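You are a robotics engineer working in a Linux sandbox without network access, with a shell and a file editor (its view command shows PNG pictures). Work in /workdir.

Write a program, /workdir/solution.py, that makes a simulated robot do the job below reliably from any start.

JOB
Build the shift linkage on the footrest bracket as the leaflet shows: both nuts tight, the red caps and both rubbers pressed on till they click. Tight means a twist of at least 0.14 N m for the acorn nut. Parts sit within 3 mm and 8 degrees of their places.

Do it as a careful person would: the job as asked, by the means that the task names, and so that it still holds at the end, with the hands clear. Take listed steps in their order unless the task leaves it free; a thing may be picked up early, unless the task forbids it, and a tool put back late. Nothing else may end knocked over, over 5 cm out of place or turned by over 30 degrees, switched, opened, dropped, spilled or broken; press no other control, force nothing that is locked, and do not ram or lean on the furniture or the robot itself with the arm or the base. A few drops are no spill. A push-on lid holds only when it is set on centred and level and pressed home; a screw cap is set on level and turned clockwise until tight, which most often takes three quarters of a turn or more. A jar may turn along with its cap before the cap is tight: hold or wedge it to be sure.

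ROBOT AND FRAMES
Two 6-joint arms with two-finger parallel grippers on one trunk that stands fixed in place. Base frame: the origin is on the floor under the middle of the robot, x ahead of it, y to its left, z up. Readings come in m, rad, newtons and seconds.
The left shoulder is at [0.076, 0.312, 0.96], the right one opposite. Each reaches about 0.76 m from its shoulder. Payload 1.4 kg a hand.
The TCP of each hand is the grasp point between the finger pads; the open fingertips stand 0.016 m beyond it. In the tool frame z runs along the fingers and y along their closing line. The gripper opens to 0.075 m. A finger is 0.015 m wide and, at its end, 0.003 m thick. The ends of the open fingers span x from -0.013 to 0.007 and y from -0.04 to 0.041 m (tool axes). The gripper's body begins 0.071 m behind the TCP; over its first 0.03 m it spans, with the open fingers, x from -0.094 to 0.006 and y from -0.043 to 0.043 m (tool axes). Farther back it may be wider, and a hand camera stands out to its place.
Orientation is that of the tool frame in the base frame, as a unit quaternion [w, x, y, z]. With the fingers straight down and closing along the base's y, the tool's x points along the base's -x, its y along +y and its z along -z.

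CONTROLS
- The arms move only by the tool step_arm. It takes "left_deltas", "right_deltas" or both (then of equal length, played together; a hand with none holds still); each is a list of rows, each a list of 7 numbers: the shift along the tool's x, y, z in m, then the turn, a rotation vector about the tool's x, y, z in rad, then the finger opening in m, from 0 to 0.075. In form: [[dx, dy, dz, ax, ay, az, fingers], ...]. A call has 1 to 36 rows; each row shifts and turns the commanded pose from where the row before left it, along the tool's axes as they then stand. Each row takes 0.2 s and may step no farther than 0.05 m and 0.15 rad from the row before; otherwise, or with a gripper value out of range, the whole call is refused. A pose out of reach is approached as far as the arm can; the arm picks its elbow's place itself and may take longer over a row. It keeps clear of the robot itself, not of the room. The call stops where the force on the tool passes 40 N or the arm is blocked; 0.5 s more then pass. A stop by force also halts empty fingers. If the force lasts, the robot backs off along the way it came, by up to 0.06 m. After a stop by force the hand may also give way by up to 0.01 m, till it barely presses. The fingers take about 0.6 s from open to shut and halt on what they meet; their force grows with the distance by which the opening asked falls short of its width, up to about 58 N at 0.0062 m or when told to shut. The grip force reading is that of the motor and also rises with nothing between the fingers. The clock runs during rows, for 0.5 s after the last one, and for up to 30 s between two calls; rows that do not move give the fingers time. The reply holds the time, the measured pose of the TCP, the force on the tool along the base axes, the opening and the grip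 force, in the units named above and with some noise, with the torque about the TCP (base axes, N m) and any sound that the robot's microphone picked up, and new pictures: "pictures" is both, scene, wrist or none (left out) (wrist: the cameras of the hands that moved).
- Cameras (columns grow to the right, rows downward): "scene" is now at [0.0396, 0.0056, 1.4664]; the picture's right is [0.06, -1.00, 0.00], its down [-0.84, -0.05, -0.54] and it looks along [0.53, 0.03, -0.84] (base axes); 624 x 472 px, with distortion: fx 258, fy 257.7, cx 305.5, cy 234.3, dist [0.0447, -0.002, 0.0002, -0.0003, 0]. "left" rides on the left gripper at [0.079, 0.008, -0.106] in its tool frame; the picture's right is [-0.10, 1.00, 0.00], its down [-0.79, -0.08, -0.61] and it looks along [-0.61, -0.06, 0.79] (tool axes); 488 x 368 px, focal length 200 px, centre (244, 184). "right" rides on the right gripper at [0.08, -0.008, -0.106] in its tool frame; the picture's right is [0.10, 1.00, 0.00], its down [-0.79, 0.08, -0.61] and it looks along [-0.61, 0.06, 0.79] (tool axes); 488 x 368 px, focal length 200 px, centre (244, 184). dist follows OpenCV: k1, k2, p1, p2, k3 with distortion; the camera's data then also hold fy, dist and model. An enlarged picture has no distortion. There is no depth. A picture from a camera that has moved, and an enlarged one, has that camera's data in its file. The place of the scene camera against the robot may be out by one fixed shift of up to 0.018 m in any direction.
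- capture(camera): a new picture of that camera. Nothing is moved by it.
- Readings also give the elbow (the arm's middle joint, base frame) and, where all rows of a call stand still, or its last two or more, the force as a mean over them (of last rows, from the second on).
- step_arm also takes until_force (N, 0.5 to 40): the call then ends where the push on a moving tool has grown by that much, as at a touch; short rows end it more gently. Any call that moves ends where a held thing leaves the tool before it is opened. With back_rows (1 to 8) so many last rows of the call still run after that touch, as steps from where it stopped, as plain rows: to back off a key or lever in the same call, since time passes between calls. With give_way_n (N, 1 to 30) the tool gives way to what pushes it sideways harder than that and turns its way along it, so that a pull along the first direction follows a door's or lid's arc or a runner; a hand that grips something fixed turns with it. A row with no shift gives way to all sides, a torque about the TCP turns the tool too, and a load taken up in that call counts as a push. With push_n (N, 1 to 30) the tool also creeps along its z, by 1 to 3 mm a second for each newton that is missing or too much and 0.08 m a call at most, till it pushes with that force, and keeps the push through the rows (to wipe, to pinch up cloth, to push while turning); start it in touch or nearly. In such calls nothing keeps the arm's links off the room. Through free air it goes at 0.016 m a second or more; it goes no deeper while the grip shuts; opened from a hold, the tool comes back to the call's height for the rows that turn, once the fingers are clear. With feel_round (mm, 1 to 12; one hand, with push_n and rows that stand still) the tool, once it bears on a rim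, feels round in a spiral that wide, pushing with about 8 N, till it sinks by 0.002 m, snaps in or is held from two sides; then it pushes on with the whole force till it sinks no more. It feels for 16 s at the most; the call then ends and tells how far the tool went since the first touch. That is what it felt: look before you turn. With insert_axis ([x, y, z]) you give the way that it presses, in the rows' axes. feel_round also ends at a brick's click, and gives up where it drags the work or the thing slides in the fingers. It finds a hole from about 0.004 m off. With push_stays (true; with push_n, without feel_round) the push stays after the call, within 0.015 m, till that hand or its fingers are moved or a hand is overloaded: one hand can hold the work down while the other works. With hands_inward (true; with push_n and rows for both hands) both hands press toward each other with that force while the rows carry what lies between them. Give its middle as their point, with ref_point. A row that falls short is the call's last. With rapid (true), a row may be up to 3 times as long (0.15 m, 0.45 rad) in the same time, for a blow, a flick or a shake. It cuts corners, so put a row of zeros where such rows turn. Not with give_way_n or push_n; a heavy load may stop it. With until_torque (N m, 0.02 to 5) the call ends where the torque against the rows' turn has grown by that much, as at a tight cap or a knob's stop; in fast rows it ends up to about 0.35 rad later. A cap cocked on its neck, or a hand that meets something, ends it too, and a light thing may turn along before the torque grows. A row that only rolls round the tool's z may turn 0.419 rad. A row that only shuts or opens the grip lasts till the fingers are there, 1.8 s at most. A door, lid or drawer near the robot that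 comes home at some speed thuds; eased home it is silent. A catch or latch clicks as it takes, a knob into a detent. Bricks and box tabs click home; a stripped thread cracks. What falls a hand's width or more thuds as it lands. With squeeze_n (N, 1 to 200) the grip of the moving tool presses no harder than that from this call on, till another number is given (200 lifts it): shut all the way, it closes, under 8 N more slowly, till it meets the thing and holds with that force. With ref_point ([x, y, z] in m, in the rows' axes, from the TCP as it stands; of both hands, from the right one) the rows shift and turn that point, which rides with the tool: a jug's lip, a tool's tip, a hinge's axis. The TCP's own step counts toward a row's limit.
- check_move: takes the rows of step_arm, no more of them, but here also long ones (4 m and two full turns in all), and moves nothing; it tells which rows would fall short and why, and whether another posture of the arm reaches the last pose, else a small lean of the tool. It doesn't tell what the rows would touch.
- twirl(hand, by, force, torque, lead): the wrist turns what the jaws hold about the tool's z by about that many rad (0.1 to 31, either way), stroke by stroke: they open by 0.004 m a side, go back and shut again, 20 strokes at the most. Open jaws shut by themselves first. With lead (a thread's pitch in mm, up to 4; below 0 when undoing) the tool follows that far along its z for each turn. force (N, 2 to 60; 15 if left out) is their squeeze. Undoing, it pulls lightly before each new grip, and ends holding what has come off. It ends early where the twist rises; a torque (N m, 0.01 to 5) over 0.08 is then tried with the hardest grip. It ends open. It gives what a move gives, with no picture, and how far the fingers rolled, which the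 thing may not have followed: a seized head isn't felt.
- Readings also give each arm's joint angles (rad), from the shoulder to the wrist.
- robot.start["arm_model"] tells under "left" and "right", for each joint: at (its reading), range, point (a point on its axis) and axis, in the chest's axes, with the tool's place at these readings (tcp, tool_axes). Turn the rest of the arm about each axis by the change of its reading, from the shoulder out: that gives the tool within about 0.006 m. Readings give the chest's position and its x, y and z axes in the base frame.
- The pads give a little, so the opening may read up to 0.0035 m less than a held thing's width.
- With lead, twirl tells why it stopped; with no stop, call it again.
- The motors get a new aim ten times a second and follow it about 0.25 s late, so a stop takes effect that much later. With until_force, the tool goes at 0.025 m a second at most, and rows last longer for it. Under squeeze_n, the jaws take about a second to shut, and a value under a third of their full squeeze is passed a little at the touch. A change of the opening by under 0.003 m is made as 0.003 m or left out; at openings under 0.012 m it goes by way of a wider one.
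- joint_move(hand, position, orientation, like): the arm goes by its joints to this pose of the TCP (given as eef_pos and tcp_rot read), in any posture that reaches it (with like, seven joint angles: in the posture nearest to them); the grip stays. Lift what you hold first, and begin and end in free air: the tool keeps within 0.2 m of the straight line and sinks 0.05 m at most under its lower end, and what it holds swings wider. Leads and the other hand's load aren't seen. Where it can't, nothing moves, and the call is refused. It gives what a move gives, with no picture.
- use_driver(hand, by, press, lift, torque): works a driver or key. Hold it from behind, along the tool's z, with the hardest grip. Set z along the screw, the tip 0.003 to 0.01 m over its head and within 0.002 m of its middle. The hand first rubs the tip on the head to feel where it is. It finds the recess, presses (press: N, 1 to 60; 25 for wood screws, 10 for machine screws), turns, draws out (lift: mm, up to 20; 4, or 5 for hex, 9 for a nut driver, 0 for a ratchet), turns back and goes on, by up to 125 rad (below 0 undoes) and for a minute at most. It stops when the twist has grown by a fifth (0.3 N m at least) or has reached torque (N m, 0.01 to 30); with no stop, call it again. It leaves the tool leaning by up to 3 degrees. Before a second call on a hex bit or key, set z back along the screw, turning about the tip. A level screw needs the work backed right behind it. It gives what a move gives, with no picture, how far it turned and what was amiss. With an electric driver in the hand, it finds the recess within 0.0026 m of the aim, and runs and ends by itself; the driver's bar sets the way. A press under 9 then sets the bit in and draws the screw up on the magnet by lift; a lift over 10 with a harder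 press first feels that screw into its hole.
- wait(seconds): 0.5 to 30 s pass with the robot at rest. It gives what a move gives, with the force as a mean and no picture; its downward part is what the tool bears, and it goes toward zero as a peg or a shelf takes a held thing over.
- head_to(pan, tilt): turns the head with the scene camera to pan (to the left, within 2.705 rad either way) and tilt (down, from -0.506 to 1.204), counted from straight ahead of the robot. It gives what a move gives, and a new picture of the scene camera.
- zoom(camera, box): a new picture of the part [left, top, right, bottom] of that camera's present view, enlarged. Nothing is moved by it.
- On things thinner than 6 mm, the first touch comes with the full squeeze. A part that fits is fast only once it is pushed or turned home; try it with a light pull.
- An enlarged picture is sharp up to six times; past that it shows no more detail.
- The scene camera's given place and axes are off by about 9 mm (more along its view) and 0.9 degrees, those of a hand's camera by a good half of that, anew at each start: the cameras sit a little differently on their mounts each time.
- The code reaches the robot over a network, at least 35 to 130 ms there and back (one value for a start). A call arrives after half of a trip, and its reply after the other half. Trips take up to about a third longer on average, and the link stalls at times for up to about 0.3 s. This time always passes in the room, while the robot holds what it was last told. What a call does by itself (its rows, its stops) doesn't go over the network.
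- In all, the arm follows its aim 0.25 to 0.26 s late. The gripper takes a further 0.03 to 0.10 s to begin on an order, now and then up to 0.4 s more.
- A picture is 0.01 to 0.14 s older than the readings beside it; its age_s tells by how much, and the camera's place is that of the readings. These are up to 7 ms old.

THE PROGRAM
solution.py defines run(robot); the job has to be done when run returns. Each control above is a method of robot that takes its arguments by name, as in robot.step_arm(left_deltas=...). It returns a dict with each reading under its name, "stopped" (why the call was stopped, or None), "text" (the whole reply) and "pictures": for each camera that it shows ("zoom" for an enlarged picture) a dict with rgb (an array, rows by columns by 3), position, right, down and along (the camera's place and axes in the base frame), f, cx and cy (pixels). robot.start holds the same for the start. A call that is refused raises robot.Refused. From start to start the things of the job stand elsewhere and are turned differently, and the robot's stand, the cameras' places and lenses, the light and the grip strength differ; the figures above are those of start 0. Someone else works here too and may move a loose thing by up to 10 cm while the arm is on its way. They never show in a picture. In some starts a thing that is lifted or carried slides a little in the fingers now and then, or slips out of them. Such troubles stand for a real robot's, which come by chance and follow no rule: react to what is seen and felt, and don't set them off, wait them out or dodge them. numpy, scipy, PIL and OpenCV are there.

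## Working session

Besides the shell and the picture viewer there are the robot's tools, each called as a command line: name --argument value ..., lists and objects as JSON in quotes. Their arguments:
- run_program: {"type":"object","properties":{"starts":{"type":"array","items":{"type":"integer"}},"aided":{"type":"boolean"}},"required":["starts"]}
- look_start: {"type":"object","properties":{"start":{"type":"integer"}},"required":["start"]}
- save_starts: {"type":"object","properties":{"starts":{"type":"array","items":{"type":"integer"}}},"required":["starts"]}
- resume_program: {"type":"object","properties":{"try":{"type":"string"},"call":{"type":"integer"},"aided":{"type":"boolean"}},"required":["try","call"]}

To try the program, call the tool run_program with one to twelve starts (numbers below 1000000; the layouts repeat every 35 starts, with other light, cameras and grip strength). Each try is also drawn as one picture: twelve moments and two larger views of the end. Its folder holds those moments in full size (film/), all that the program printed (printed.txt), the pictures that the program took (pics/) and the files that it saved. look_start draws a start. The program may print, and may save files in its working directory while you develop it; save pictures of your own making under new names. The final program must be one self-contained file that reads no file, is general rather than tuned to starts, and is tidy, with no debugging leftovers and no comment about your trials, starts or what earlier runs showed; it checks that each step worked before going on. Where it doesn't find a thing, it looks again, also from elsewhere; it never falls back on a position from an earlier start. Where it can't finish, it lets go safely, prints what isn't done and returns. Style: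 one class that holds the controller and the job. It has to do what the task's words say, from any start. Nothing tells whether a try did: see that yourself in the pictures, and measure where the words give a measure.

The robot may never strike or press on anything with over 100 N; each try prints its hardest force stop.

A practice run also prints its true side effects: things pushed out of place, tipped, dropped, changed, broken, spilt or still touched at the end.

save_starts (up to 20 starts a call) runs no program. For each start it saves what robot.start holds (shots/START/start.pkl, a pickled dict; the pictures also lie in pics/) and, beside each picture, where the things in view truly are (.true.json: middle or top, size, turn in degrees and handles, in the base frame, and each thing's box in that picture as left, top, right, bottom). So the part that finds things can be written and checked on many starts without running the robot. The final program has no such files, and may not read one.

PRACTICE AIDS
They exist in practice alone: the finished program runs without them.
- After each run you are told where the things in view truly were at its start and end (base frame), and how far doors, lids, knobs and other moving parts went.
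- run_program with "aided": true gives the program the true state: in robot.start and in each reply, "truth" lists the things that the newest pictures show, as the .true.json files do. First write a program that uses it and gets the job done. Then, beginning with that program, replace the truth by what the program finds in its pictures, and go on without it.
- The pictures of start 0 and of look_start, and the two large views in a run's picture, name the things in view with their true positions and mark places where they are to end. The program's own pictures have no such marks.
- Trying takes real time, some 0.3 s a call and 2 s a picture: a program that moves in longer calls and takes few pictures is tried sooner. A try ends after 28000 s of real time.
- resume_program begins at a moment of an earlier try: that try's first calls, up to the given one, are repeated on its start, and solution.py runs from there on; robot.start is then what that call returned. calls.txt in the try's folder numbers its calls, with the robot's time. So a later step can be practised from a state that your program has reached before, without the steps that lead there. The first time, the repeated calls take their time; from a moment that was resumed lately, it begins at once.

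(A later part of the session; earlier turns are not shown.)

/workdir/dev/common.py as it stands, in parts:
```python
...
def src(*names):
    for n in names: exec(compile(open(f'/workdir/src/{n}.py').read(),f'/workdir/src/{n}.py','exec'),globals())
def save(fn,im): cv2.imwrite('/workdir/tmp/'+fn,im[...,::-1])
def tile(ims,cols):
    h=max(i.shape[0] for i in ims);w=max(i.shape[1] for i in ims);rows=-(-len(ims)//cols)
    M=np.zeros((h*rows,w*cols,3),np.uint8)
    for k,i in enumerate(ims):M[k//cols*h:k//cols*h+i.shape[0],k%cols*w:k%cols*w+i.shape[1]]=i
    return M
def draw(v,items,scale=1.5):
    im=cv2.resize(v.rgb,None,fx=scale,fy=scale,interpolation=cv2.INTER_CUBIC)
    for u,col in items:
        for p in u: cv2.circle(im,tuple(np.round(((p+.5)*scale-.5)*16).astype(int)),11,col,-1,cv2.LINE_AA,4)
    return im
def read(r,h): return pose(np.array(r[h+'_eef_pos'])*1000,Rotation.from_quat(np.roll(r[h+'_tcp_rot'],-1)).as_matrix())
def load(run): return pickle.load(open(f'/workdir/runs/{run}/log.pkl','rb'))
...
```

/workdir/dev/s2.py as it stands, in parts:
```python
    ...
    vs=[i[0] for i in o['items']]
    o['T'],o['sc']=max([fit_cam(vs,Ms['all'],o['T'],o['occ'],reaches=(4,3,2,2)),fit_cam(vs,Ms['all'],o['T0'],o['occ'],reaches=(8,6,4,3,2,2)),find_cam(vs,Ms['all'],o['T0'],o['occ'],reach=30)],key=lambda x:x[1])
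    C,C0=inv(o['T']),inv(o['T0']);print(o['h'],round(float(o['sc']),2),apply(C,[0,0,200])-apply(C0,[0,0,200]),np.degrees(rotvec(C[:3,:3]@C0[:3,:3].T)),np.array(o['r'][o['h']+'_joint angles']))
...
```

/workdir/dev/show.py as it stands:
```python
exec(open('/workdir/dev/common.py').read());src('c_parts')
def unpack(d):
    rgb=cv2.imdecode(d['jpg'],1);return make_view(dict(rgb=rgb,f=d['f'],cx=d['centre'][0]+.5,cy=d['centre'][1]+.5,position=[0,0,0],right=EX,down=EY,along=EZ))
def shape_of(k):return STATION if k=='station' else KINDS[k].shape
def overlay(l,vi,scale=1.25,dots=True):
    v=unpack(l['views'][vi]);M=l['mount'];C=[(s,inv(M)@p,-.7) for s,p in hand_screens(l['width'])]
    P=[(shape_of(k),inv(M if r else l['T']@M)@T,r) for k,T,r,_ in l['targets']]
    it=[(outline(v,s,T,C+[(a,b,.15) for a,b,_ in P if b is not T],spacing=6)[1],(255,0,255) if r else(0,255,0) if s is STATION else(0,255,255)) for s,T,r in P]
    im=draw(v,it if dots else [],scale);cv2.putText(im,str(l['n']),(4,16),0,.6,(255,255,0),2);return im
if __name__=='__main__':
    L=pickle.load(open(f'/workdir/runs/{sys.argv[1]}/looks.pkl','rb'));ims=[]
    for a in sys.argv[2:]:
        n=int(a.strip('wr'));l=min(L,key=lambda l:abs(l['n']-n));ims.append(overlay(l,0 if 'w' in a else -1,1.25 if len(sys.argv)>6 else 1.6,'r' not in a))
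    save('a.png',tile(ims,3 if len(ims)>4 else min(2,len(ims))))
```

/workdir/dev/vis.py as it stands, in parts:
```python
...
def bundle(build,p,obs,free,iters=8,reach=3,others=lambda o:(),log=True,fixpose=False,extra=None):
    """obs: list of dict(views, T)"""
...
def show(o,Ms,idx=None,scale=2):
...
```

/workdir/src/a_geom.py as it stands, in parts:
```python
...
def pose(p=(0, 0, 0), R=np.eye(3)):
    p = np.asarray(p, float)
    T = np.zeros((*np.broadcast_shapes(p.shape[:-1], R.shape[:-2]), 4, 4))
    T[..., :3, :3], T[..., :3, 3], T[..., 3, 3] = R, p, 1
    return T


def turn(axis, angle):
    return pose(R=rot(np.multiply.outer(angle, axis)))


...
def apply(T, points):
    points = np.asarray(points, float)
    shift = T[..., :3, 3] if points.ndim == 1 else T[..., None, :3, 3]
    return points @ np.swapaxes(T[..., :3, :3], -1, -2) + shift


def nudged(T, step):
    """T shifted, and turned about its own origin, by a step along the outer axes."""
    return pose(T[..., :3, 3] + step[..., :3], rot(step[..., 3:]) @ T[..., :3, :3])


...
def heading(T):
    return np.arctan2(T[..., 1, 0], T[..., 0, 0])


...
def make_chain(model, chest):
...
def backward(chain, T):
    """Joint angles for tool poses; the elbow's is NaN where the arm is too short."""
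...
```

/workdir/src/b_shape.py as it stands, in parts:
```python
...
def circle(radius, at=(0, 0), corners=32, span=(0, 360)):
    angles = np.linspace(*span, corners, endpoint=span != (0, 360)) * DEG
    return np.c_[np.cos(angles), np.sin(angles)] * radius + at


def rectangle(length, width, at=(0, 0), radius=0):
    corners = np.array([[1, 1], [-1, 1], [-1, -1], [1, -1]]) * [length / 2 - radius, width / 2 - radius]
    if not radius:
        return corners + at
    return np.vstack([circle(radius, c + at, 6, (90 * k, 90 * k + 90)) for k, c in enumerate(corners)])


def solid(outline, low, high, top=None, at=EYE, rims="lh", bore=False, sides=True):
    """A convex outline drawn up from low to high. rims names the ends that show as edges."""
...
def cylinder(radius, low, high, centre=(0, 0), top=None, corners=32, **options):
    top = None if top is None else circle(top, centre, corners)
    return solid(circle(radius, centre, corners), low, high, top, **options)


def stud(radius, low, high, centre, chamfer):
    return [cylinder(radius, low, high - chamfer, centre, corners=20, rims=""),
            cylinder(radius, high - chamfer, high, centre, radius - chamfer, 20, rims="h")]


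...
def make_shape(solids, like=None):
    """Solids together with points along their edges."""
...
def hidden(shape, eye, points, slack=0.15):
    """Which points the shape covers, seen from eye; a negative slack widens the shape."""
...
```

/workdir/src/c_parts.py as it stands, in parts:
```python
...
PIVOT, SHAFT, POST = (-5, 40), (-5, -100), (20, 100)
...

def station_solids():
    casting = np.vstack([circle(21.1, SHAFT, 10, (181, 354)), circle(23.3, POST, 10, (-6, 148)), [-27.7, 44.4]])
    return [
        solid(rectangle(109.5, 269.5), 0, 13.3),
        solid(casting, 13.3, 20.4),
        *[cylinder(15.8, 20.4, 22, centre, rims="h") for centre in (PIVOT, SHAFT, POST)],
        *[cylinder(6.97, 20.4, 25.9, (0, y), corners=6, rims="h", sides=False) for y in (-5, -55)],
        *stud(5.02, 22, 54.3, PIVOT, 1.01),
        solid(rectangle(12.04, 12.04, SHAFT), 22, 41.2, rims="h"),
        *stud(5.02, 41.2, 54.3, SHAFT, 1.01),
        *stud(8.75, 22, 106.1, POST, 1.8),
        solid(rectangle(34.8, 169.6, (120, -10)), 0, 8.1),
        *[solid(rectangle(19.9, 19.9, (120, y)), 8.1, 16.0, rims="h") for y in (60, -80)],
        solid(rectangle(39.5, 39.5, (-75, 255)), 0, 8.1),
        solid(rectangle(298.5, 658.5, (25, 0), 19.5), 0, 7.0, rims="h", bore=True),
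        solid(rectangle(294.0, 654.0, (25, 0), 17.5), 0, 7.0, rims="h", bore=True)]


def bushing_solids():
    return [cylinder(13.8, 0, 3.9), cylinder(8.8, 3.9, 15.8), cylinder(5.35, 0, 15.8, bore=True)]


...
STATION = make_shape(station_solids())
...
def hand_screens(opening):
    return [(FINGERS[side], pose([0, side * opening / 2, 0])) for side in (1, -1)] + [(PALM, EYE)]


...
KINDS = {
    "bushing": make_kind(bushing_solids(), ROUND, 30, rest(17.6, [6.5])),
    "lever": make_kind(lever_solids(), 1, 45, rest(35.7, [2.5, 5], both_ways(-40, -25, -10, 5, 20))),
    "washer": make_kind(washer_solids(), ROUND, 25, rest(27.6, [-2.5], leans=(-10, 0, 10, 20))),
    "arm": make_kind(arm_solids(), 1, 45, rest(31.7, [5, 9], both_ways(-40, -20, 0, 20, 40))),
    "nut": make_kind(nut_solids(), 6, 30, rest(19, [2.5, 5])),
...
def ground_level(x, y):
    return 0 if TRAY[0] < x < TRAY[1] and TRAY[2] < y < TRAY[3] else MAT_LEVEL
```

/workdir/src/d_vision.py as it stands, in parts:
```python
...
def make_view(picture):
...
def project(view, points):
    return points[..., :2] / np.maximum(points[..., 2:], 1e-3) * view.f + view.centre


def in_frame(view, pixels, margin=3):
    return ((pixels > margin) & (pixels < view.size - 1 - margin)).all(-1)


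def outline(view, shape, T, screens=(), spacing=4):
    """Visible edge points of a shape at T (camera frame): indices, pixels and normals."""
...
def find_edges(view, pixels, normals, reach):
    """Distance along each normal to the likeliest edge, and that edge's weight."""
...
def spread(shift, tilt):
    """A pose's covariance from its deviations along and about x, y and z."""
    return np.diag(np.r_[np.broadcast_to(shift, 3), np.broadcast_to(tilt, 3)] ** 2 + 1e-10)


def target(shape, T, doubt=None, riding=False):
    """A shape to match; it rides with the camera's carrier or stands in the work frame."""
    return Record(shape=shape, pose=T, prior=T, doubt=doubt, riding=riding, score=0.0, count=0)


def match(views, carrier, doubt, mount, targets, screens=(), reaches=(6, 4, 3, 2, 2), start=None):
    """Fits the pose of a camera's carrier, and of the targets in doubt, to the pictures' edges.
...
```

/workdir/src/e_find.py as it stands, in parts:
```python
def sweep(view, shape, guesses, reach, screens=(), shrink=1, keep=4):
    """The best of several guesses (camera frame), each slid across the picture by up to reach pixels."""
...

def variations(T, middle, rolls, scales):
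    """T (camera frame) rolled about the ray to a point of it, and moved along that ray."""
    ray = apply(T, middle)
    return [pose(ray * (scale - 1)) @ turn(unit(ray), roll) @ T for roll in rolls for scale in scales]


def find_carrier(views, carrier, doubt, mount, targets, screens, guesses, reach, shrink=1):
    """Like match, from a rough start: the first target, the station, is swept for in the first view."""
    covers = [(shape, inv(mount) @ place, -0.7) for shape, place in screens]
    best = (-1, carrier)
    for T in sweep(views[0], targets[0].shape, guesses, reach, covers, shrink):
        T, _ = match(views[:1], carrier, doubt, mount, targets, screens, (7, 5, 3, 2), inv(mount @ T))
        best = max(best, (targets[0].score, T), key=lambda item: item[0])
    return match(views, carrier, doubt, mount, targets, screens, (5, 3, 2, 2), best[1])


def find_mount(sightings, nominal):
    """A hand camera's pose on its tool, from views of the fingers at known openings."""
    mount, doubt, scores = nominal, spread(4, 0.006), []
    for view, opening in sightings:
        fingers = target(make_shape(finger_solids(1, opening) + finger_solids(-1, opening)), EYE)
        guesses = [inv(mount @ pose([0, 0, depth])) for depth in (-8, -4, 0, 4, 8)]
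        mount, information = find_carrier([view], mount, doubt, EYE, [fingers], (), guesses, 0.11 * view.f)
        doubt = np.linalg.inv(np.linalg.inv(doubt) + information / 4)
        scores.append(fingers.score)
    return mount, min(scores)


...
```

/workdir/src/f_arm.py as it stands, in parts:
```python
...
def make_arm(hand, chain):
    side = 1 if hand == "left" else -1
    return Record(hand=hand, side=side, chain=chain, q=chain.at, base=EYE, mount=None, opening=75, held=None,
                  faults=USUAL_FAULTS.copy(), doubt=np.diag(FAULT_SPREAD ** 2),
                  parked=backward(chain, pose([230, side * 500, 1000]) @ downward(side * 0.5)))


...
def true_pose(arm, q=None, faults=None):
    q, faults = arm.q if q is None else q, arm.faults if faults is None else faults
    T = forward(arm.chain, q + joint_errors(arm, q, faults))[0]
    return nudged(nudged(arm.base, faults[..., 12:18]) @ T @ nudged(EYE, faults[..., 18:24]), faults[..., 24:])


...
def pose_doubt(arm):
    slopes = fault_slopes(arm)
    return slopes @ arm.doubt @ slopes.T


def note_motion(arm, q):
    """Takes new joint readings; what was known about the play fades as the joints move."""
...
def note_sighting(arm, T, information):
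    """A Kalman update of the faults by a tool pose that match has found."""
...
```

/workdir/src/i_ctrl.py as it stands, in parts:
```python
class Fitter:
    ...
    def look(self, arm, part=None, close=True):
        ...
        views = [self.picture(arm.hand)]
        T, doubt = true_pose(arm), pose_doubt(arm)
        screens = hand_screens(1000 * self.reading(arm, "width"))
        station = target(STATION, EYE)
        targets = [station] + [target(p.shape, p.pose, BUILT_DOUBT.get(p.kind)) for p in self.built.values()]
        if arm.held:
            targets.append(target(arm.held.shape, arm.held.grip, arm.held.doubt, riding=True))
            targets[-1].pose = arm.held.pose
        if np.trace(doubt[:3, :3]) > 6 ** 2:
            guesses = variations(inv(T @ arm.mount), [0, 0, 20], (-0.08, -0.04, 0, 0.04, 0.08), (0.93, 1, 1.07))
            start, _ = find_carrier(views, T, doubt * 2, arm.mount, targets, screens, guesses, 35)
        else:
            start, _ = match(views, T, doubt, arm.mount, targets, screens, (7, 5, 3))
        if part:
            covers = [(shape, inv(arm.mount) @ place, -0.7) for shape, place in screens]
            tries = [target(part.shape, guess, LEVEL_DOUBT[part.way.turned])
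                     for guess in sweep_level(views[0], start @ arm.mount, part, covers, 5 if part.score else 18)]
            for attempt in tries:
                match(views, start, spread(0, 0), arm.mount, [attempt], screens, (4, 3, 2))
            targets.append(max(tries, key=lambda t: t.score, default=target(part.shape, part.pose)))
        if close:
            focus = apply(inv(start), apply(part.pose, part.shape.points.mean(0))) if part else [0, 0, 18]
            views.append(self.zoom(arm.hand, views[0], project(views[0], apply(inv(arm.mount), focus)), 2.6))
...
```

```bash
cd /workdir; python3 - <<'E'
s=open('src/c_parts.py').read()
s=s.replace('''cylinder(15.8, 20.4, 22, centre, rims="h")''','''cylinder(15.2, 20.4, 25.8, centre)''').replace("stud(5.02, 22, 54.3, PIVOT","stud(5.02, 25.8, 54.3, PIVOT").replace("SHAFT), 22, 41.2","SHAFT), 25.8, 41.2").replace("stud(8.75, 22,","stud(8.75, 25.8,")
open('src/c_parts.py','w').write(s)
s=open('src/e_find.py').read()
a=s.index('def variations');b=s.index('def find_carrier')
s=s[:a]+'''def likely_poses(T, doubt, count):
    draws = np.random.default_rng(0).normal(size=(count // 2, 6)) @ np.linalg.cholesky(doubt).T
    return nudged(T, np.vstack([np.zeros(6), draws, -draws]))


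'''+s[b:]
s=s.replace('''    best = (-1, carrier)
    for T in sweep(views[0], targets[0].shape, guesses, reach, covers, shrink):
        T, _ = match(views[:1], carrier, doubt, mount, targets, screens, (7, 5, 3, 2), inv(mount @ T))
        best = max(best, (targets[0].score, T), key=lambda item: item[0])
    return match''','''    best = (-1, carrier)
    for T in [inv(carrier @ mount), *sweep(views[0], targets[0].shape, guesses, reach, covers, shrink)]:
        T, _ = match(views[:1], carrier, doubt, mount, targets[:1], screens, (7, 5, 3, 2), inv(mount @ T))
        best = max(best, (targets[0].score, T), key=lambda item: item[0])
    return match''')
s=s.replace('''def find_mount''','''def find_tool(view, T, doubt, mount, targets, screens):
    """The tool's pose from one wide view; the more it is in doubt, the more guesses are tried."""
    blur = np.sqrt(np.trace(doubt[:3, :3]) + 150 ** 2 * np.trace(doubt[3:, 3:]))
    if blur < 2:
        return match([view], T, doubt, mount, targets, screens, (6, 4, 3))[0]
    guesses = inv(likely_poses(T, 2 * doubt, int(min(5 * blur, 50))) @ mount)
    return find_carrier([view], T, 4 * doubt, mount, targets, screens, guesses, min(4 + 3 * blur, 35))[0]


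def find_mount''')
open('src/e_find.py','w').write(s)
s=open('src/i_ctrl.py').read()
a=s.index('        if np.trace(doubt[:3, :3]) > 6');b=s.index('        if part:\n            covers')
s=s[:a]+'        start = find_tool(views[0], T, doubt, arm.mount, targets, screens)\n'+s[b:]
open('src/i_ctrl.py','w').write(s)
E
cat > dev/n3.py <<'E'
# replay the probe views through the EKF; store as looks
exec(open('/workdir/dev/common.py').read());src('c_parts','e_find','f_arm')
def pack(v):return dict(jpg=cv2.imencode('.jpg',v.rgb,[cv2.IMWRITE_JPEG_QUALITY,96,cv2.IMWRITE_JPEG_SAMPLING_FACTOR,cv2.IMWRITE_JPEG_SAMPLING_FACTOR_444])[1],f=v.f,centre=v.centre)
heads=pickle.load(open('/workdir/tmp/heads.pkl','rb'));out=[];Z=[];D=[]
for run in list(heads)[int(sys.argv[1])::2]:
  L=load(run);st=L[0][2];C=heads[run]['head'];HV=[make_view(e[2]['pictures']['zoom']) for e in L if e[0]=='zoom' and e[1]['camera']=='scene']
  out.append(dict(n=0,hand='head',views=[pack(v) for v in HV],T=C,mount=EYE,width=None,targets=[('station',EYE,False,1)],loose=False))
  for h in HANDS:
    t0=time.time();a=make_arm(h,make_chain(st['arm_model'][h],np.array(st['chest position'])))
    a.base=pose(C[:3,3])@turn(EZ,-heading(HV[0].pose@inv(C)))@pose(-HV[0].pose[:3,3])
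    I=[i for i,e in enumerate(L) if e[0]=='zoom' and e[1]['camera']==h]
    v=make_view(L[I[0]][2]['pictures']['zoom']);N=inv(read(L[I[0]][3],h))@v.pose;N[:3,3]=[79.5,7.8*a.side,-106.2];M,_=find_mount([(v,L[I[0]][3][h+'_width']*1000)],N)
    o=[];z=[];d=[]
    for i in I[2:]:
        V=[make_view(L[i-1][2]['pictures'][h]),make_view(L[i][2]['pictures']['zoom'])];note_motion(a,backward(a.chain,read(L[i][3],h)))
        T0,P=true_pose(a),pose_doubt(a);s=target(STATION,EYE);scr=hand_screens(75)
        T=find_tool(V[0],T0,P,M,[s],scr);T,H=match(V,T0,P,M,[s],scr,(4,3,2,2),T);note_sighting(a,T,H);g=gap(T0,T)
        o.append(s.score);z.append(np.sqrt(g@np.linalg.solve(P,g)/6));d.append(g)
        out.append(dict(n=i,hand=h,views=[pack(v) for v in V],T=T,mount=M,width=75,targets=[('station',EYE,False,s.score)],loose=False))
    Z.append(z);D.append(d);print(run,h[0],'sc',round(min(o),2),round(max(o),2),'z',np.round(z,1),round(time.time()-t0,1),flush=True)
print(np.sqrt((np.array(D)**2).mean(0)).T/np.array([1,1,1,DEG,DEG,DEG])[:,None])
os.makedirs(f'/workdir/runs/old{sys.argv[1]}',exist_ok=True);pickle.dump(out,open(f'/workdir/runs/old{sys.argv[1]}/looks.pkl','wb'))
E
cat > dev/bundle.py <<'E'
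# usage: bundle.py kind stride runs...   refines the float literals of <kind>_solids in c_parts.py
import re
A=__import__('sys').argv;__name__='x';exec(open('/workdir/dev/show.py').read())
kind,stride=A[1],int(A[2]);fn=kind.replace(' ','_')+'_solids';text=open('/workdir/src/c_parts.py').read()
a=text.index('def '+fn);b=text.index('\n\n\n',a);body=text[a:b]
lits=list(dict.fromkeys(re.findall(r'(?<![\w.])\d+\.\d+',body)));x0=np.array(list(map(float,lits)));x=x0.copy()
def code(x,f=repr):return re.sub(r'(?<![\w.])\d+\.\d+',lambda m:f(float(x[lits.index(m.group())])),body)
def build(x,like=None):
    g=dict(globals());exec(code(x),g);return make_shape(g[fn](),like)
L=[]
for pat in A[3:]:
    for d in sorted(glob.glob(f'/workdir/runs/{pat}/looks.pkl')):L+=[l for l in pickle.load(open(d,'rb')) if any(t[0]==kind and t[3]>.3 for t in l['targets'])][::stride]
print(len(L),'looks')
for it,reach in enumerate(eval(os.environ.get('R','(4,3,2,2)'))):
    S=build(x);dP=np.stack([(build(x+1e-3*e,S).points-S.points)/1e-3 for e in np.eye(len(x))],-1);n=len(x)
    HH=np.eye(n)/(.15*np.minimum(x0,10)+.02)**2;bb=HH@(x0-x);sc=[]
    for l in L:
        V=[unpack(v) for v in l['views']];M=l['mount'];scr=hand_screens(l['width']) if l['width'] is not None else []
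        tg=[];mine=[]
        for j,(k,T,r,s0) in enumerate(l['targets']):
            loose=l['loose'] and j==len(l['targets'])-1
            dbt=None if k=='station' else spread((1,.3,1),(.008,.03,.02)) if r else spread((4,4,.1),(.001,.001,.1)) if loose else spread((.3,.3,.3),(.003,.003,.03))
            if s0<.3 and k!='station':dbt=None
            t=target(S if k==kind else shape_of(k),T,dbt,r);tg.append(t)
            if k==kind and s0>.3:mine.append(t)
        T,_=match(V,l['T'],spread(3,.02),M,tg,scr,(reach,),l['T']);l['T']=T;l['targets']=[(k,t.pose,r,s0) for (k,_,r,s0),t in zip(l['targets'],tg)]
        for t in mine:
            sc.append(t.score);H=np.zeros((n+6,n+6));g=np.zeros(n+6);H[n:,n:]=np.linalg.inv(spread(3,.02) if kind=='station' else t.doubt)
            W=inv(M if t.riding else T@M);cov=[(s,inv(M)@p,-.7) for s,p in scr]+[(o.shape,inv(M if o.riding else T@M)@o.pose,.15) for o in tg if o is not t]
            if t.doubt is not None and not t.riding and l['loose'] and t is tg[-1]:
                lv=[w.pose[2,3]+(16 if kind=='rod' else 14 if kind=='washer' else ground_level(*t.pose[:2,3])) for w in KINDS[kind].rests];dz=min(np.array(lv)-t.pose[2,3],key=abs);g[n+2]+=H[n+2,n+2]*dz
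            for v in V:
                idx,px,nm=outline(v,S,W@t.pose,cov)
                if not len(idx):continue
                miss,w=find_edges(v,px,nm,reach);pts=apply(t.pose,S.points[idx]);P=apply(W,pts);s=v.f/P[:,2]
                sl=np.c_[nm,-(nm*P[:,:2]).sum(1)/P[:,2]]*s[:,None]@W[:3,:3]
                J=np.c_[np.einsum('ij,ijk->ik',sl@t.pose[:3,:3],dP[idx]),sl,np.cross(pts-t.pose[:3,3],sl)]
                tr=w/(1+(miss/(.35*reach))**2)**2/(.4+.04*s**2);H+=J.T@(J*tr[:,None]);g+=J.T@(tr*miss)
            K=H[:n,n:]@np.linalg.inv(H[n:,n:]);HH+=H[:n,:n]-K@H[n:,:n];bb+=g[:n]-K@g[n:]
    x=x+1.3*np.linalg.solve(HH,bb);print('score',round(np.mean(sc),3),flush=True)
print(' '.join(f'{a}>{b:.2f}' for a,b in zip(lits,x)))
if os.environ.get('W'):
    seen=set()
    def f(v):
        return f'{v:.2f}' if v>.95 else f'{v:.3f}'
    text=open('/workdir/src/c_parts.py').read();open('/workdir/src/c_parts.py','w').write(text.replace(body,code(x,f)))
E
export OMP_NUM_THREADS=1; python3 dev/n3.py 0 > tmp/o0 & python3 dev/n3.py 1 > tmp/o1; wait; cat tmp/o0 tmp/o1; time python3 dev/bundle.py station 2 'old*' 
```

```text
006_start1 l sc 0.57 0.72 z [0.7 1.2 0.7 2.5 1.9 1.6 0.7 1.  1.1 0.7 1.2 0.8] 10.0
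006_start1 r sc 0.64 0.84 z [0.8 0.5 1.9 0.3 0.7 1.1 0.7 0.7 0.8 0.8 0.6 1.4] 10.1
006_start3 l sc 0.73 0.83 z [0.9 0.7 0.3 1.1 0.7 1.  0.5 0.9 0.6 0.5 0.9 0.4] 10.8
006_start3 r sc 0.45 0.79 z [0.8 3.6 1.8 2.1 1.5 1.3 0.9 1.5 0.9 1.  1.3 0.9] 10.1
007_start13 l sc 0.62 0.74 z [0.5 0.9 0.7 1.4 1.  1.2 0.9 0.9 0.9 0.8 1.2 1. ] 10.2
007_start13 r sc 0.49 0.77 z [0.5 0.8 0.9 0.6 1.7 0.7 0.7 0.8 1.4 0.9 0.7 0.7] 10.0
007_start15 l sc 0.38 0.73 z [0.7 1.9 1.4 0.8 1.7 0.6 0.5 2.1 0.4 2.  0.6 1.3] 10.0
007_start15 r sc 0.53 0.67 z [0.7 0.5 0.6 0.6 0.9 0.5 0.6 0.7 0.7 1.5 1.2 1. ] 9.2
007_start5 l sc 0.39 0.65 z [0.8 1.9 1.8 1.7 2.4 1.6 1.7 1.5 1.8 2.2 2.5 1.5] 10.0
007_start5 r sc 0.6 0.74 z [0.8 1.3 0.5 0.8 1.3 0.8 1.2 0.7 1.  0.7 0.8 0.9] 9.5
007_start8 l sc 0.54 0.84 z [0.6 1.2 0.6 0.9 1.  0.6 0.7 1.  0.8 0.5 0.6 0.4] 9.3
007_start8 r sc 0.26 0.79 z [0.5 0.5 0.9 1.3 1.  0.7 0.7 7.  2.4 0.6 1.2 1. ] 9.2
[[8.33 4.68 3.04 2.65 2.65 2.13 1.5  3.58 1.34 1.83 1.32 1.34]
 [9.6  3.89 2.45 2.58 2.94 1.49 1.16 1.36 1.3  1.68 1.07 0.95]
 [6.73 3.41 2.05 3.43 3.06 1.75 2.1  3.34 2.16 2.92 2.61 2.29]
 [1.3  0.49 0.43 0.35 0.48 0.23 0.17 0.25 0.25 0.2  0.23 0.35]
 [2.03 1.4  0.6  0.68 0.68 0.52 0.42 1.39 0.57 0.49 0.54 0.25]
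 [1.89 0.34 0.36 0.2  0.38 0.22 0.13 0.64 0.29 0.23 0.19 0.24]]
006_start2 l sc 0.66 0.72 z [0.8 0.6 0.4 0.4 1.2 0.8 0.7 0.5 0.6 0.8 0.5 0.8] 10.3
006_start2 r sc 0.52 0.73 z [0.7 1.5 1.4 1.2 1.  0.6 1.1 0.8 0.9 0.7 1.2 1.1] 10.8
007_start11 l sc 0.58 0.72 z [1.  2.1 1.9 0.7 0.7 1.  1.  0.3 1.4 0.4 0.8 1.1] 10.6
007_start11 r sc 0.63 0.8 z [0.9 0.9 0.6 1.6 0.6 0.7 1.  0.5 0.6 0.6 0.6 0.4] 10.3
007_start14 l sc 0.66 0.79 z [1.  1.8 1.  1.1 0.5 0.6 1.  1.  0.9 1.  0.9 0.7] 10.0
007_start14 r sc 0.66 0.76 z [1.2 0.7 1.1 0.5 1.3 0.5 1.1 0.7 0.8 0.6 0.6 0.8] 9.3
007_start17 l sc 0.58 0.82 z [0.7 1.3 0.8 1.  0.6 1.  1.  0.9 0.9 0.5 0.6 0.6] 9.6
007_start17 r sc 0.57 0.82 z [0.5 0.3 0.8 0.8 0.9 0.7 0.7 0.7 0.4 0.4 0.4 0.6] 10.0
007_start6 l sc 0.64 0.77 z [0.9 0.3 0.6 0.9 1.  0.9 1.  0.4 0.5 0.8 0.9 0.6] 9.9
007_start6 r sc 0.58 0.78 z [0.4 1.4 1.7 0.9 0.9 0.7 0.8 1.3 1.2 1.2 1.  0.8] 9.6
[[ 6.52  2.9   2.15  1.76  1.16  1.53  1.6   0.7   0.99  1.06  0.54  1.15]
 [11.15  2.95  1.66  1.94  1.03  1.07  1.67  1.63  1.58  1.48  1.45  1.28]
 [ 7.55  2.66  3.42  2.34  2.14  1.69  2.23  1.66  1.45  1.1   1.27  1.35]
 [ 1.51  0.47  0.41  0.24  0.19  0.21  0.26  0.2   0.27  0.17  0.15  0.14]
 [ 2.55  0.69  0.54  0.48  0.53  0.22  0.34  0.31  0.33  0.29  0.28  0.34]
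 [ 2.38  0.36  0.33  0.33  0.31  0.29  0.3   0.17  0.26  0.18  0.31  0.17]]
138 looks
score 0.684
score 0.727
score 0.764
score 0.774
21.1>21.28 23.3>23.35 27.7>28.49 44.4>44.14 109.5>109.42 269.5>269.25 13.3>12.60 20.4>20.01 15.2>16.02 25.8>24.17 6.97>7.04 25.9>25.47 5.02>5.02 54.3>54.16 1.01>0.92 12.04>12.10 41.2>41.07 8.75>8.83 106.1>104.98 1.8>1.91 34.8>34.92 169.6>169.87 8.1>6.61 19.9>20.18 16.0>14.46 39.5>39.82 298.5>298.25 658.5>658.25 19.5>17.19 7.0>5.20 294.0>294.64 654.0>654.98 17.5>18.02
real	0m32.298s
user	0m32.079s
sys	0m0.076s
```

```bash
cd /workdir; python3 - <<'E'
s=open('src/c_parts.py').read()
a=s.index('def station_solids');b=s.index('def bushing_solids')
s=s[:a]+'''def station_solids():
    casting = np.vstack([circle(21.3, SHAFT, 10, (181, 354)), circle(23.35, POST, 10, (-6, 148)), [-28.5, 44.1]])
    return [
        solid(rectangle(109.5, 269.5), 1.0, 13.8),
        solid(casting, 13.8, 21.2),
        *[cylinder(15.9, 21.2, 25.8, centre) for centre in (PIVOT, SHAFT, POST)],
        *[cylinder(7.04, 21.2, 26.5, (0, y), corners=6, rims="h", sides=False) for y in (-5, -55)],
        *stud(5.02, 25.8, 55.3, PIVOT, 0.95),
        solid(rectangle(12.1, 12.1, SHAFT), 25.8, 42.3, rims="h"),
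        *stud(5.02, 42.3, 55.3, SHAFT, 0.95),
        *stud(8.83, 25.8, 106, POST, 1.9),
        solid(rectangle(34.9, 169.8, (120, -10)), 1.0, 7.9),
        *[solid(rectangle(20.1, 20.1, (120, y)), 7.9, 15.8, rims="h") for y in (60, -80)],
        solid(rectangle(39.8, 39.8, (-75, 255)), 1.0, 7.9),
        solid(rectangle(298.25, 658.25, (25, 0), 17.5), 0, 6.4, rims="h", bore=True),
        solid(rectangle(294.6, 654.9, (25, 0), 18.0), 0, 6.4, rims="h", bore=True)]


'''+s[b:]
open('src/c_parts.py','w').write(s)
E
export OMP_NUM_THREADS=1; W=1 R='(4,3,3,2,2,2)' python3 dev/bundle.py station 2 'old*' 012_start1
cat > dev/n4.py <<'E'
__name__='x';exec(open('/workdir/dev/show.py').read())
L=pickle.load(open('/workdir/runs/old0/looks.pkl','rb'))+pickle.load(open('/workdir/runs/old1/looks.pkl','rb'))
ims=[]
for P,cnt in(([-5,40,30],4),([-5,-100,35],2),([-123,0,5],3),([-118,323,4],1),([120,60,12],1),([-75,255,10],1)):
    c=[]
    for l in L:
        if l['hand']=='head':continue
        W=inv(l['T']@l['mount']);p=apply(W,P);v=Record(**l['views'][1],size=np.array([488,368]));u=project(v,p)
        if in_frame(v,u,45) and p[2]>0 and not any(hidden(s,inv(inv(l['mount'])@pl)[:3,3],apply(inv(inv(l['mount'])@pl),p[None]),-8)[0] for s,pl in hand_screens(75)):c.append((np.linalg.norm(p),l))
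    c.sort(key=lambda x:x[0])
    for _,l in c[:cnt]:
        V=[unpack(v) for v in l['views']];T,_=match(V,l['T'],spread(3,.02),l['mount'],[target(STATION,EYE)],hand_screens(75),(4,3,2,2));W=inv(T@l['mount']);v=V[1]
        u=project(v,apply(W,P)).astype(int);im=draw(v,[(outline(v,STATION,W,spacing=5)[1],(0,255,0))],4)
        im=cv2.getRectSubPix(im,(440,440),tuple(map(float,u*4)));ims.append((255*(im/255)**.7).astype(np.uint8))
save('a.png',tile(ims,4))
E
python3 dev/n4.py
```

```text
160 looks
score 0.726
score 0.756
score 0.761
score 0.767
score 0.768
score 0.774
21.3>21.32 23.35>23.33 28.5>28.55 44.1>44.34 109.5>109.48 269.5>269.47 1.0>1.09 13.8>13.51 21.2>20.96 15.9>16.11 25.8>25.08 7.04>7.05 26.5>26.42 5.02>5.04 55.3>55.16 0.95>0.96 12.1>12.13 42.3>42.04 8.83>8.85 1.9>1.93 34.9>35.02 169.8>170.04 7.9>7.60 20.1>20.35 15.8>15.24 39.8>39.90 298.25>298.31 658.25>657.94 17.5>16.24 6.4>6.11 294.6>295.22 654.9>657.78 18.0>19.91
```

View /workdir/tmp/a.png

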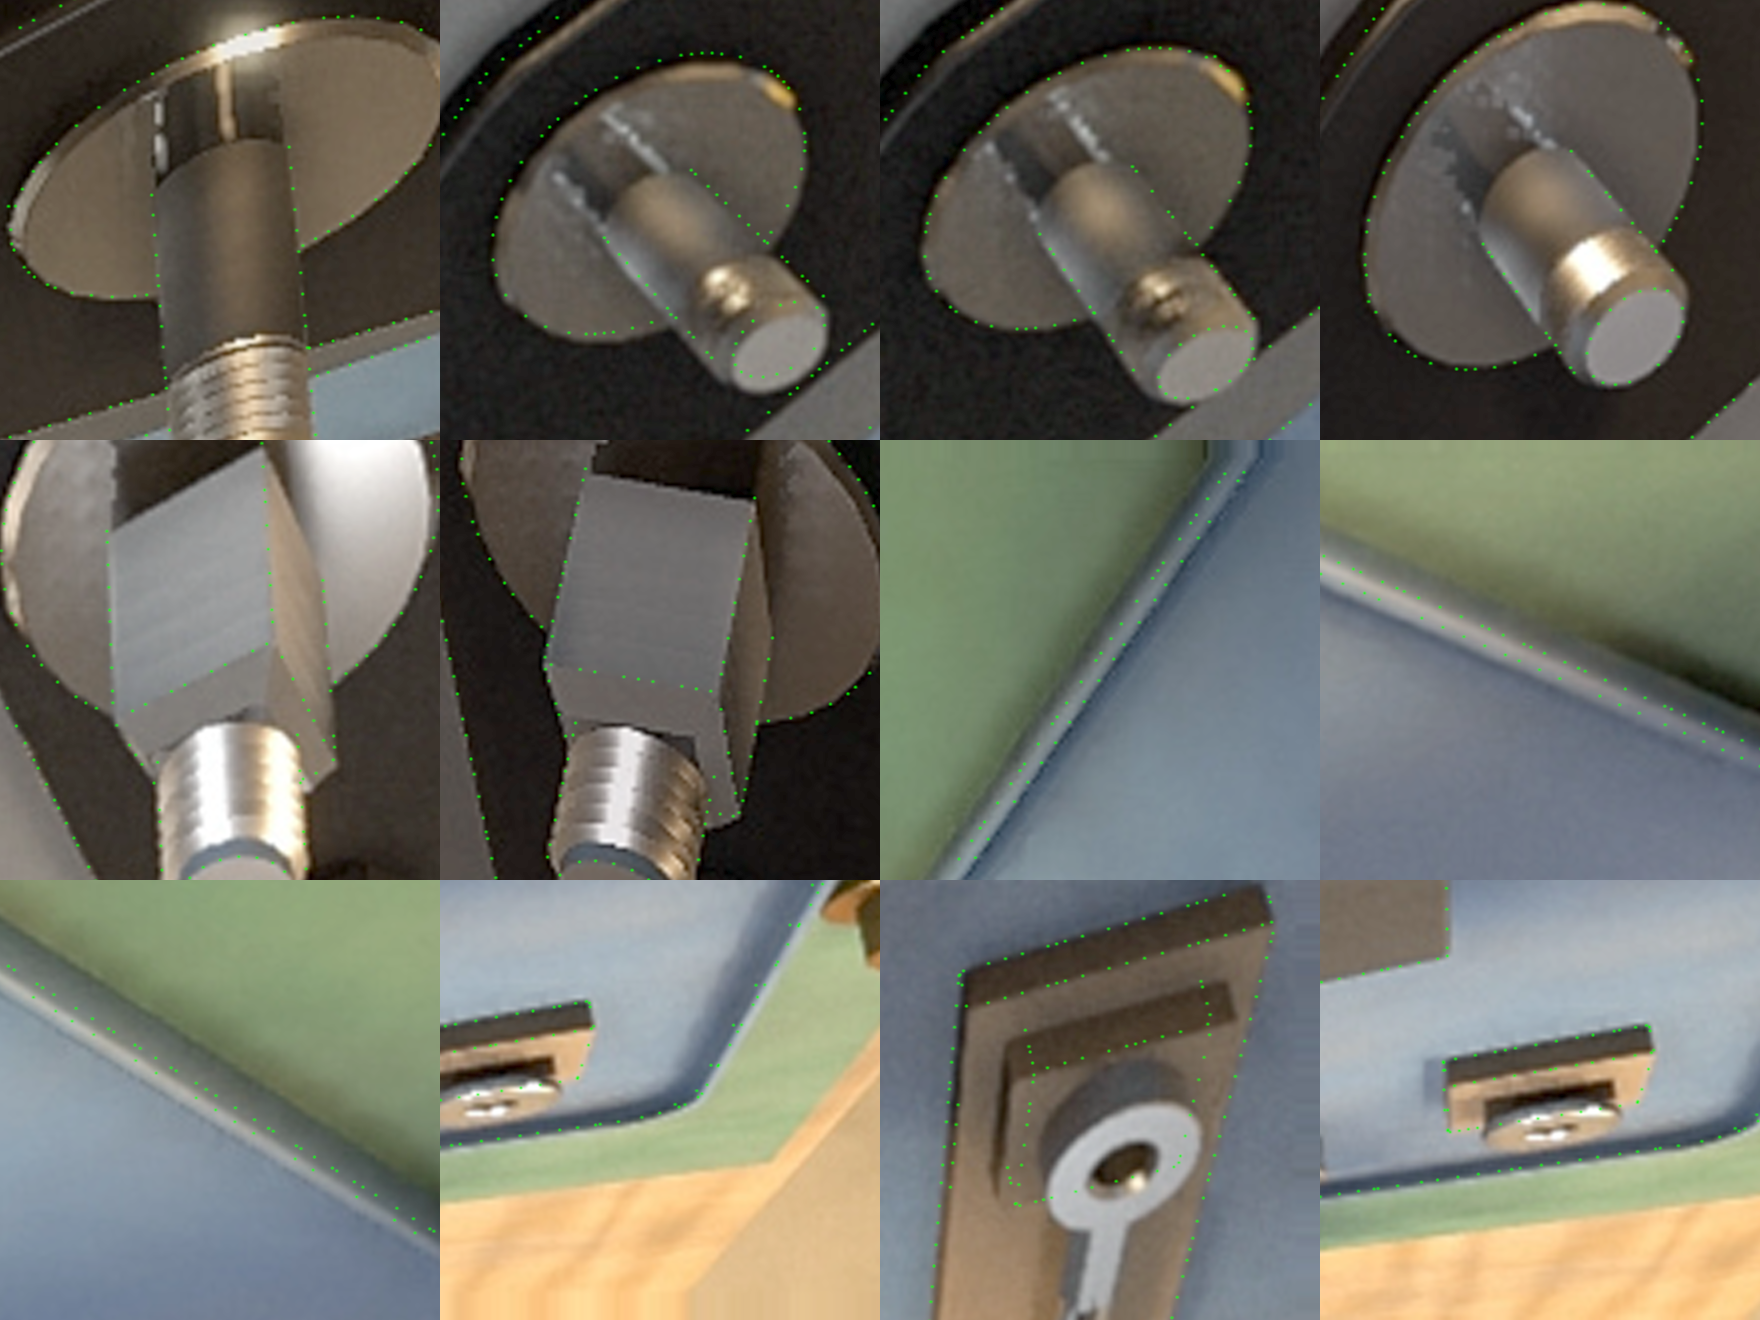

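```bash
cd /workdir; python3 - <<'E'
s=open('src/c_parts.py').read()
a=s.index('def station_solids');b=s.index('def bushing_solids')
s=s[:a]+'''def station_solids():
    casting = [np.vstack([circle(21.3 - inset, SHAFT, 10, (181, 354)), circle(23.35 - inset, POST, 10, (-6, 148)),
                          [inset - 28.5, 44.3]]) for inset in (0, 1.8)]
    along_x, along_y = turn(EY, np.pi / 2), turn(EX, np.pi / 2)
    return [
        solid(rectangle(109.5, 269.5), 1.4, 14),
        solid(casting[0], 14, 21.2, rims="l"),
        solid(casting[0], 21.2, 23.9, casting[1], rims="", sides=False),
        solid(casting[0], 14, 21.2, rims="h", sides=False),
        *[cylinder(16.0, 23.9, 26, centre) for centre in (PIVOT, SHAFT, POST)],
        *[cylinder(7.04, 23.9, 27.0, (0, y), corners=6, rims="h", sides=False) for y in (-5, -55)],
        *stud(5.02, 26, 55.8, PIVOT, 0.96),
        solid(rectangle(12.1, 12.1, SHAFT), 26, 42.7, rims="h"),
        *stud(5.02, 42.7, 55.8, SHAFT, 0.96),
        *stud(8.85, 26, 106.4, POST, 1.9),
        solid(rectangle(35.0, 170.0, (120, -10)), 1.4, 8),
        *[solid(rectangle(26.0, 20.1, (120, y)), 8, 15.9, rims="h") for y in (60, -80)],
        solid(rectangle(39.9, 39.9, (-75, 255)), 1.4, 8),
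        *[cylinder(2.6, -310, 310, corners=12, rims="", at=pose([25 + 147.9 * side, 0, 4.6]) @ along_y) for side in (1, -1)],
        *[cylinder(2.6, -130, 130, corners=12, rims="", at=pose([25, 327.9 * side, 4.6]) @ along_x) for side in (1, -1)]]


'''+s[b:]
open('src/c_parts.py','w').write(s)
E
export OMP_NUM_THREADS=1; python3 dev/n3.py 0 > tmp/o0 & python3 dev/n3.py 1 > tmp/o1; wait;  W=1 R='(4,3,3,2,2,2)' python3 dev/bundle.py station 2 'old*' 012_start1;  python3 dev/n3.py 0 > tmp/o0 & python3 dev/n3.py 1 > tmp/o1; wait; cat tmp/o0 tmp/o1
```

```text
160 looks
score 0.746
score 0.774
score 0.777
score 0.783
score 0.781
score 0.78
21.3>21.31 23.35>23.27 28.5>28.56 44.3>44.49 1.8>1.80 109.5>109.41 269.5>269.42 1.4>1.57 21.2>21.52 23.9>23.90 16.0>16.18 7.04>7.02 27.0>27.06 5.02>5.05 55.8>55.77 0.96>0.98 12.1>12.12 42.7>42.67 8.85>8.85 106.4>106.57 1.9>1.90 35.0>35.03 170.0>169.97 26.0>25.78 20.1>19.76 15.9>16.05 39.9>39.91 2.6>2.33 147.9>147.15 4.6>5.02 327.9>327.17
006_start1 l sc 0.44 0.84 z [0.7 1.8 1.  2.  2.3 1.4 1.  0.8 0.6 0.4 0.4 0.9] 13.5
006_start1 r sc 0.76 0.88 z [0.8 0.5 0.8 0.5 0.8 0.6 0.4 0.6 0.4 0.6 0.4 0.7] 13.2
006_start3 l sc 0.79 0.92 z [0.8 0.3 0.4 0.5 0.3 0.5 0.4 0.5 0.2 0.3 0.6 0.3] 13.1
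006_start3 r sc 0.62 0.88 z [1.2 1.2 0.8 0.9 0.8 0.7 0.6 0.6 0.7 0.4 0.5 0.6] 12.5
007_start13 l sc 0.74 0.88 z [0.5 0.8 0.6 0.4 0.6 0.3 0.5 0.6 0.5 0.6 0.7 0.3] 12.5
007_start13 r sc 0.51 0.89 z [0.6 0.5 0.4 0.5 1.4 0.7 0.5 0.7 0.6 0.7 0.6 0.4] 13.5
007_start15 l sc 0.52 0.86 z [0.5 1.7 1.4 1.  1.4 0.6 0.5 0.6 0.4 1.  1.1 0.9] 13.3
007_start15 r sc 0.69 0.79 z [0.5 0.6 0.4 0.4 0.4 0.3 0.4 0.5 1.1 0.7 0.5 0.9] 13.1
007_start5 l sc 0.65 0.8 z [0.7 0.9 0.8 0.6 1.  0.4 0.4 0.5 0.6 0.5 0.4 0.4] 12.9
007_start5 r sc 0.56 0.87 z [0.7 1.5 0.8 0.8 1.3 0.7 0.6 0.5 0.6 0.7 0.7 0.4] 12.8
007_start8 l sc 0.53 0.91 z [0.6 0.8 0.6 1.  0.6 0.5 0.5 0.6 0.5 0.3 0.7 0.5] 13.4
007_start8 r sc 0.25 0.86 z [0.5 0.7 0.8 0.3 1.4 0.4 0.6 6.7 2.  0.3 1.2 0.4] 13.5
[[ 8.43  3.05  2.38  1.87  2.79  1.31  1.25  3.73  1.22  0.96  1.22  1.12]
 [10.7   2.27  1.69  2.07  1.33  0.79  0.74  1.09  1.02  1.4   1.28  0.8 ]
 [ 4.83  2.53  1.43  1.42  2.8   1.15  1.3   1.71  1.17  0.61  0.89  1.11]
 [ 1.5   0.49  0.37  0.26  0.49  0.16  0.15  0.26  0.26  0.14  0.19  0.15]
 [ 1.8   0.93  0.45  0.38  0.55  0.27  0.18  1.33  0.37  0.29  0.33  0.2 ]
 [ 1.87  0.38  0.27  0.14  0.38  0.19  0.15  0.47  0.24  0.16  0.16  0.21]]
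006_start2 l sc 0.7 0.85 z [0.7 0.5 0.3 0.4 0.8 0.3 0.6 0.5 0.4 0.7 0.4 0.6] 13.1
006_start2 r sc 0.66 0.86 z [0.8 0.5 0.6 0.5 0.5 0.7 0.1 0.8 0.7 0.9 0.6 0.4] 13.7
007_start11 l sc 0.68 0.88 z [0.8 0.6 0.7 0.3 0.5 0.7 0.7 0.9 0.6 0.8 0.8 0.3] 13.3
007_start11 r sc 0.66 0.89 z [0.8 1.1 0.4 1.  0.5 0.6 0.9 0.5 0.5 0.5 0.6 0.3] 13.2
007_start14 l sc 0.7 0.89 z [1.  2.  0.8 1.  0.4 0.6 0.6 0.9 0.8 0.6 0.5 0.7] 13.0
007_start14 r sc 0.77 0.89 z [1.2 0.2 0.6 0.6 0.7 0.3 0.9 0.6 0.3 0.2 0.6 0.3] 13.0
007_start17 l sc 0.8 0.9 z [0.7 0.6 0.4 0.6 0.3 0.7 0.6 0.5 0.6 0.4 0.6 0.3] 12.9
007_start17 r sc 0.56 0.87 z [0.4 0.2 0.7 0.3 1.1 0.8 0.6 0.2 0.1 0.6 0.3 0.5] 13.5
007_start6 l sc 0.55 0.91 z [1.2 1.3 1.9 1.4 0.7 1.  0.9 0.7 0.5 0.5 0.6 0.6] 12.7
007_start6 r sc 0.6 0.86 z [0.4 2.  0.7 1.5 0.4 0.5 0.6 0.7 0.7 0.7 0.9 0.6] 13.0
[[ 5.91  2.79  2.54  2.05  0.88  1.17  1.08  1.01  0.69  1.36  0.7   0.76]
 [11.77  1.72  1.77  1.23  1.1   1.35  1.32  1.37  1.24  1.24  1.27  1.12]
 [ 8.07  2.84  1.56  2.37  1.21  0.98  1.41  1.03  0.92  0.9   0.83  0.35]
 [ 1.39  0.31  0.34  0.3   0.15  0.15  0.21  0.16  0.16  0.11  0.13  0.09]
 [ 2.52  0.82  0.22  0.57  0.24  0.34  0.2   0.24  0.16  0.17  0.14  0.17]
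 [ 2.35  0.3   0.28  0.28  0.27  0.2   0.27  0.19  0.2   0.2   0.28  0.16]]
```

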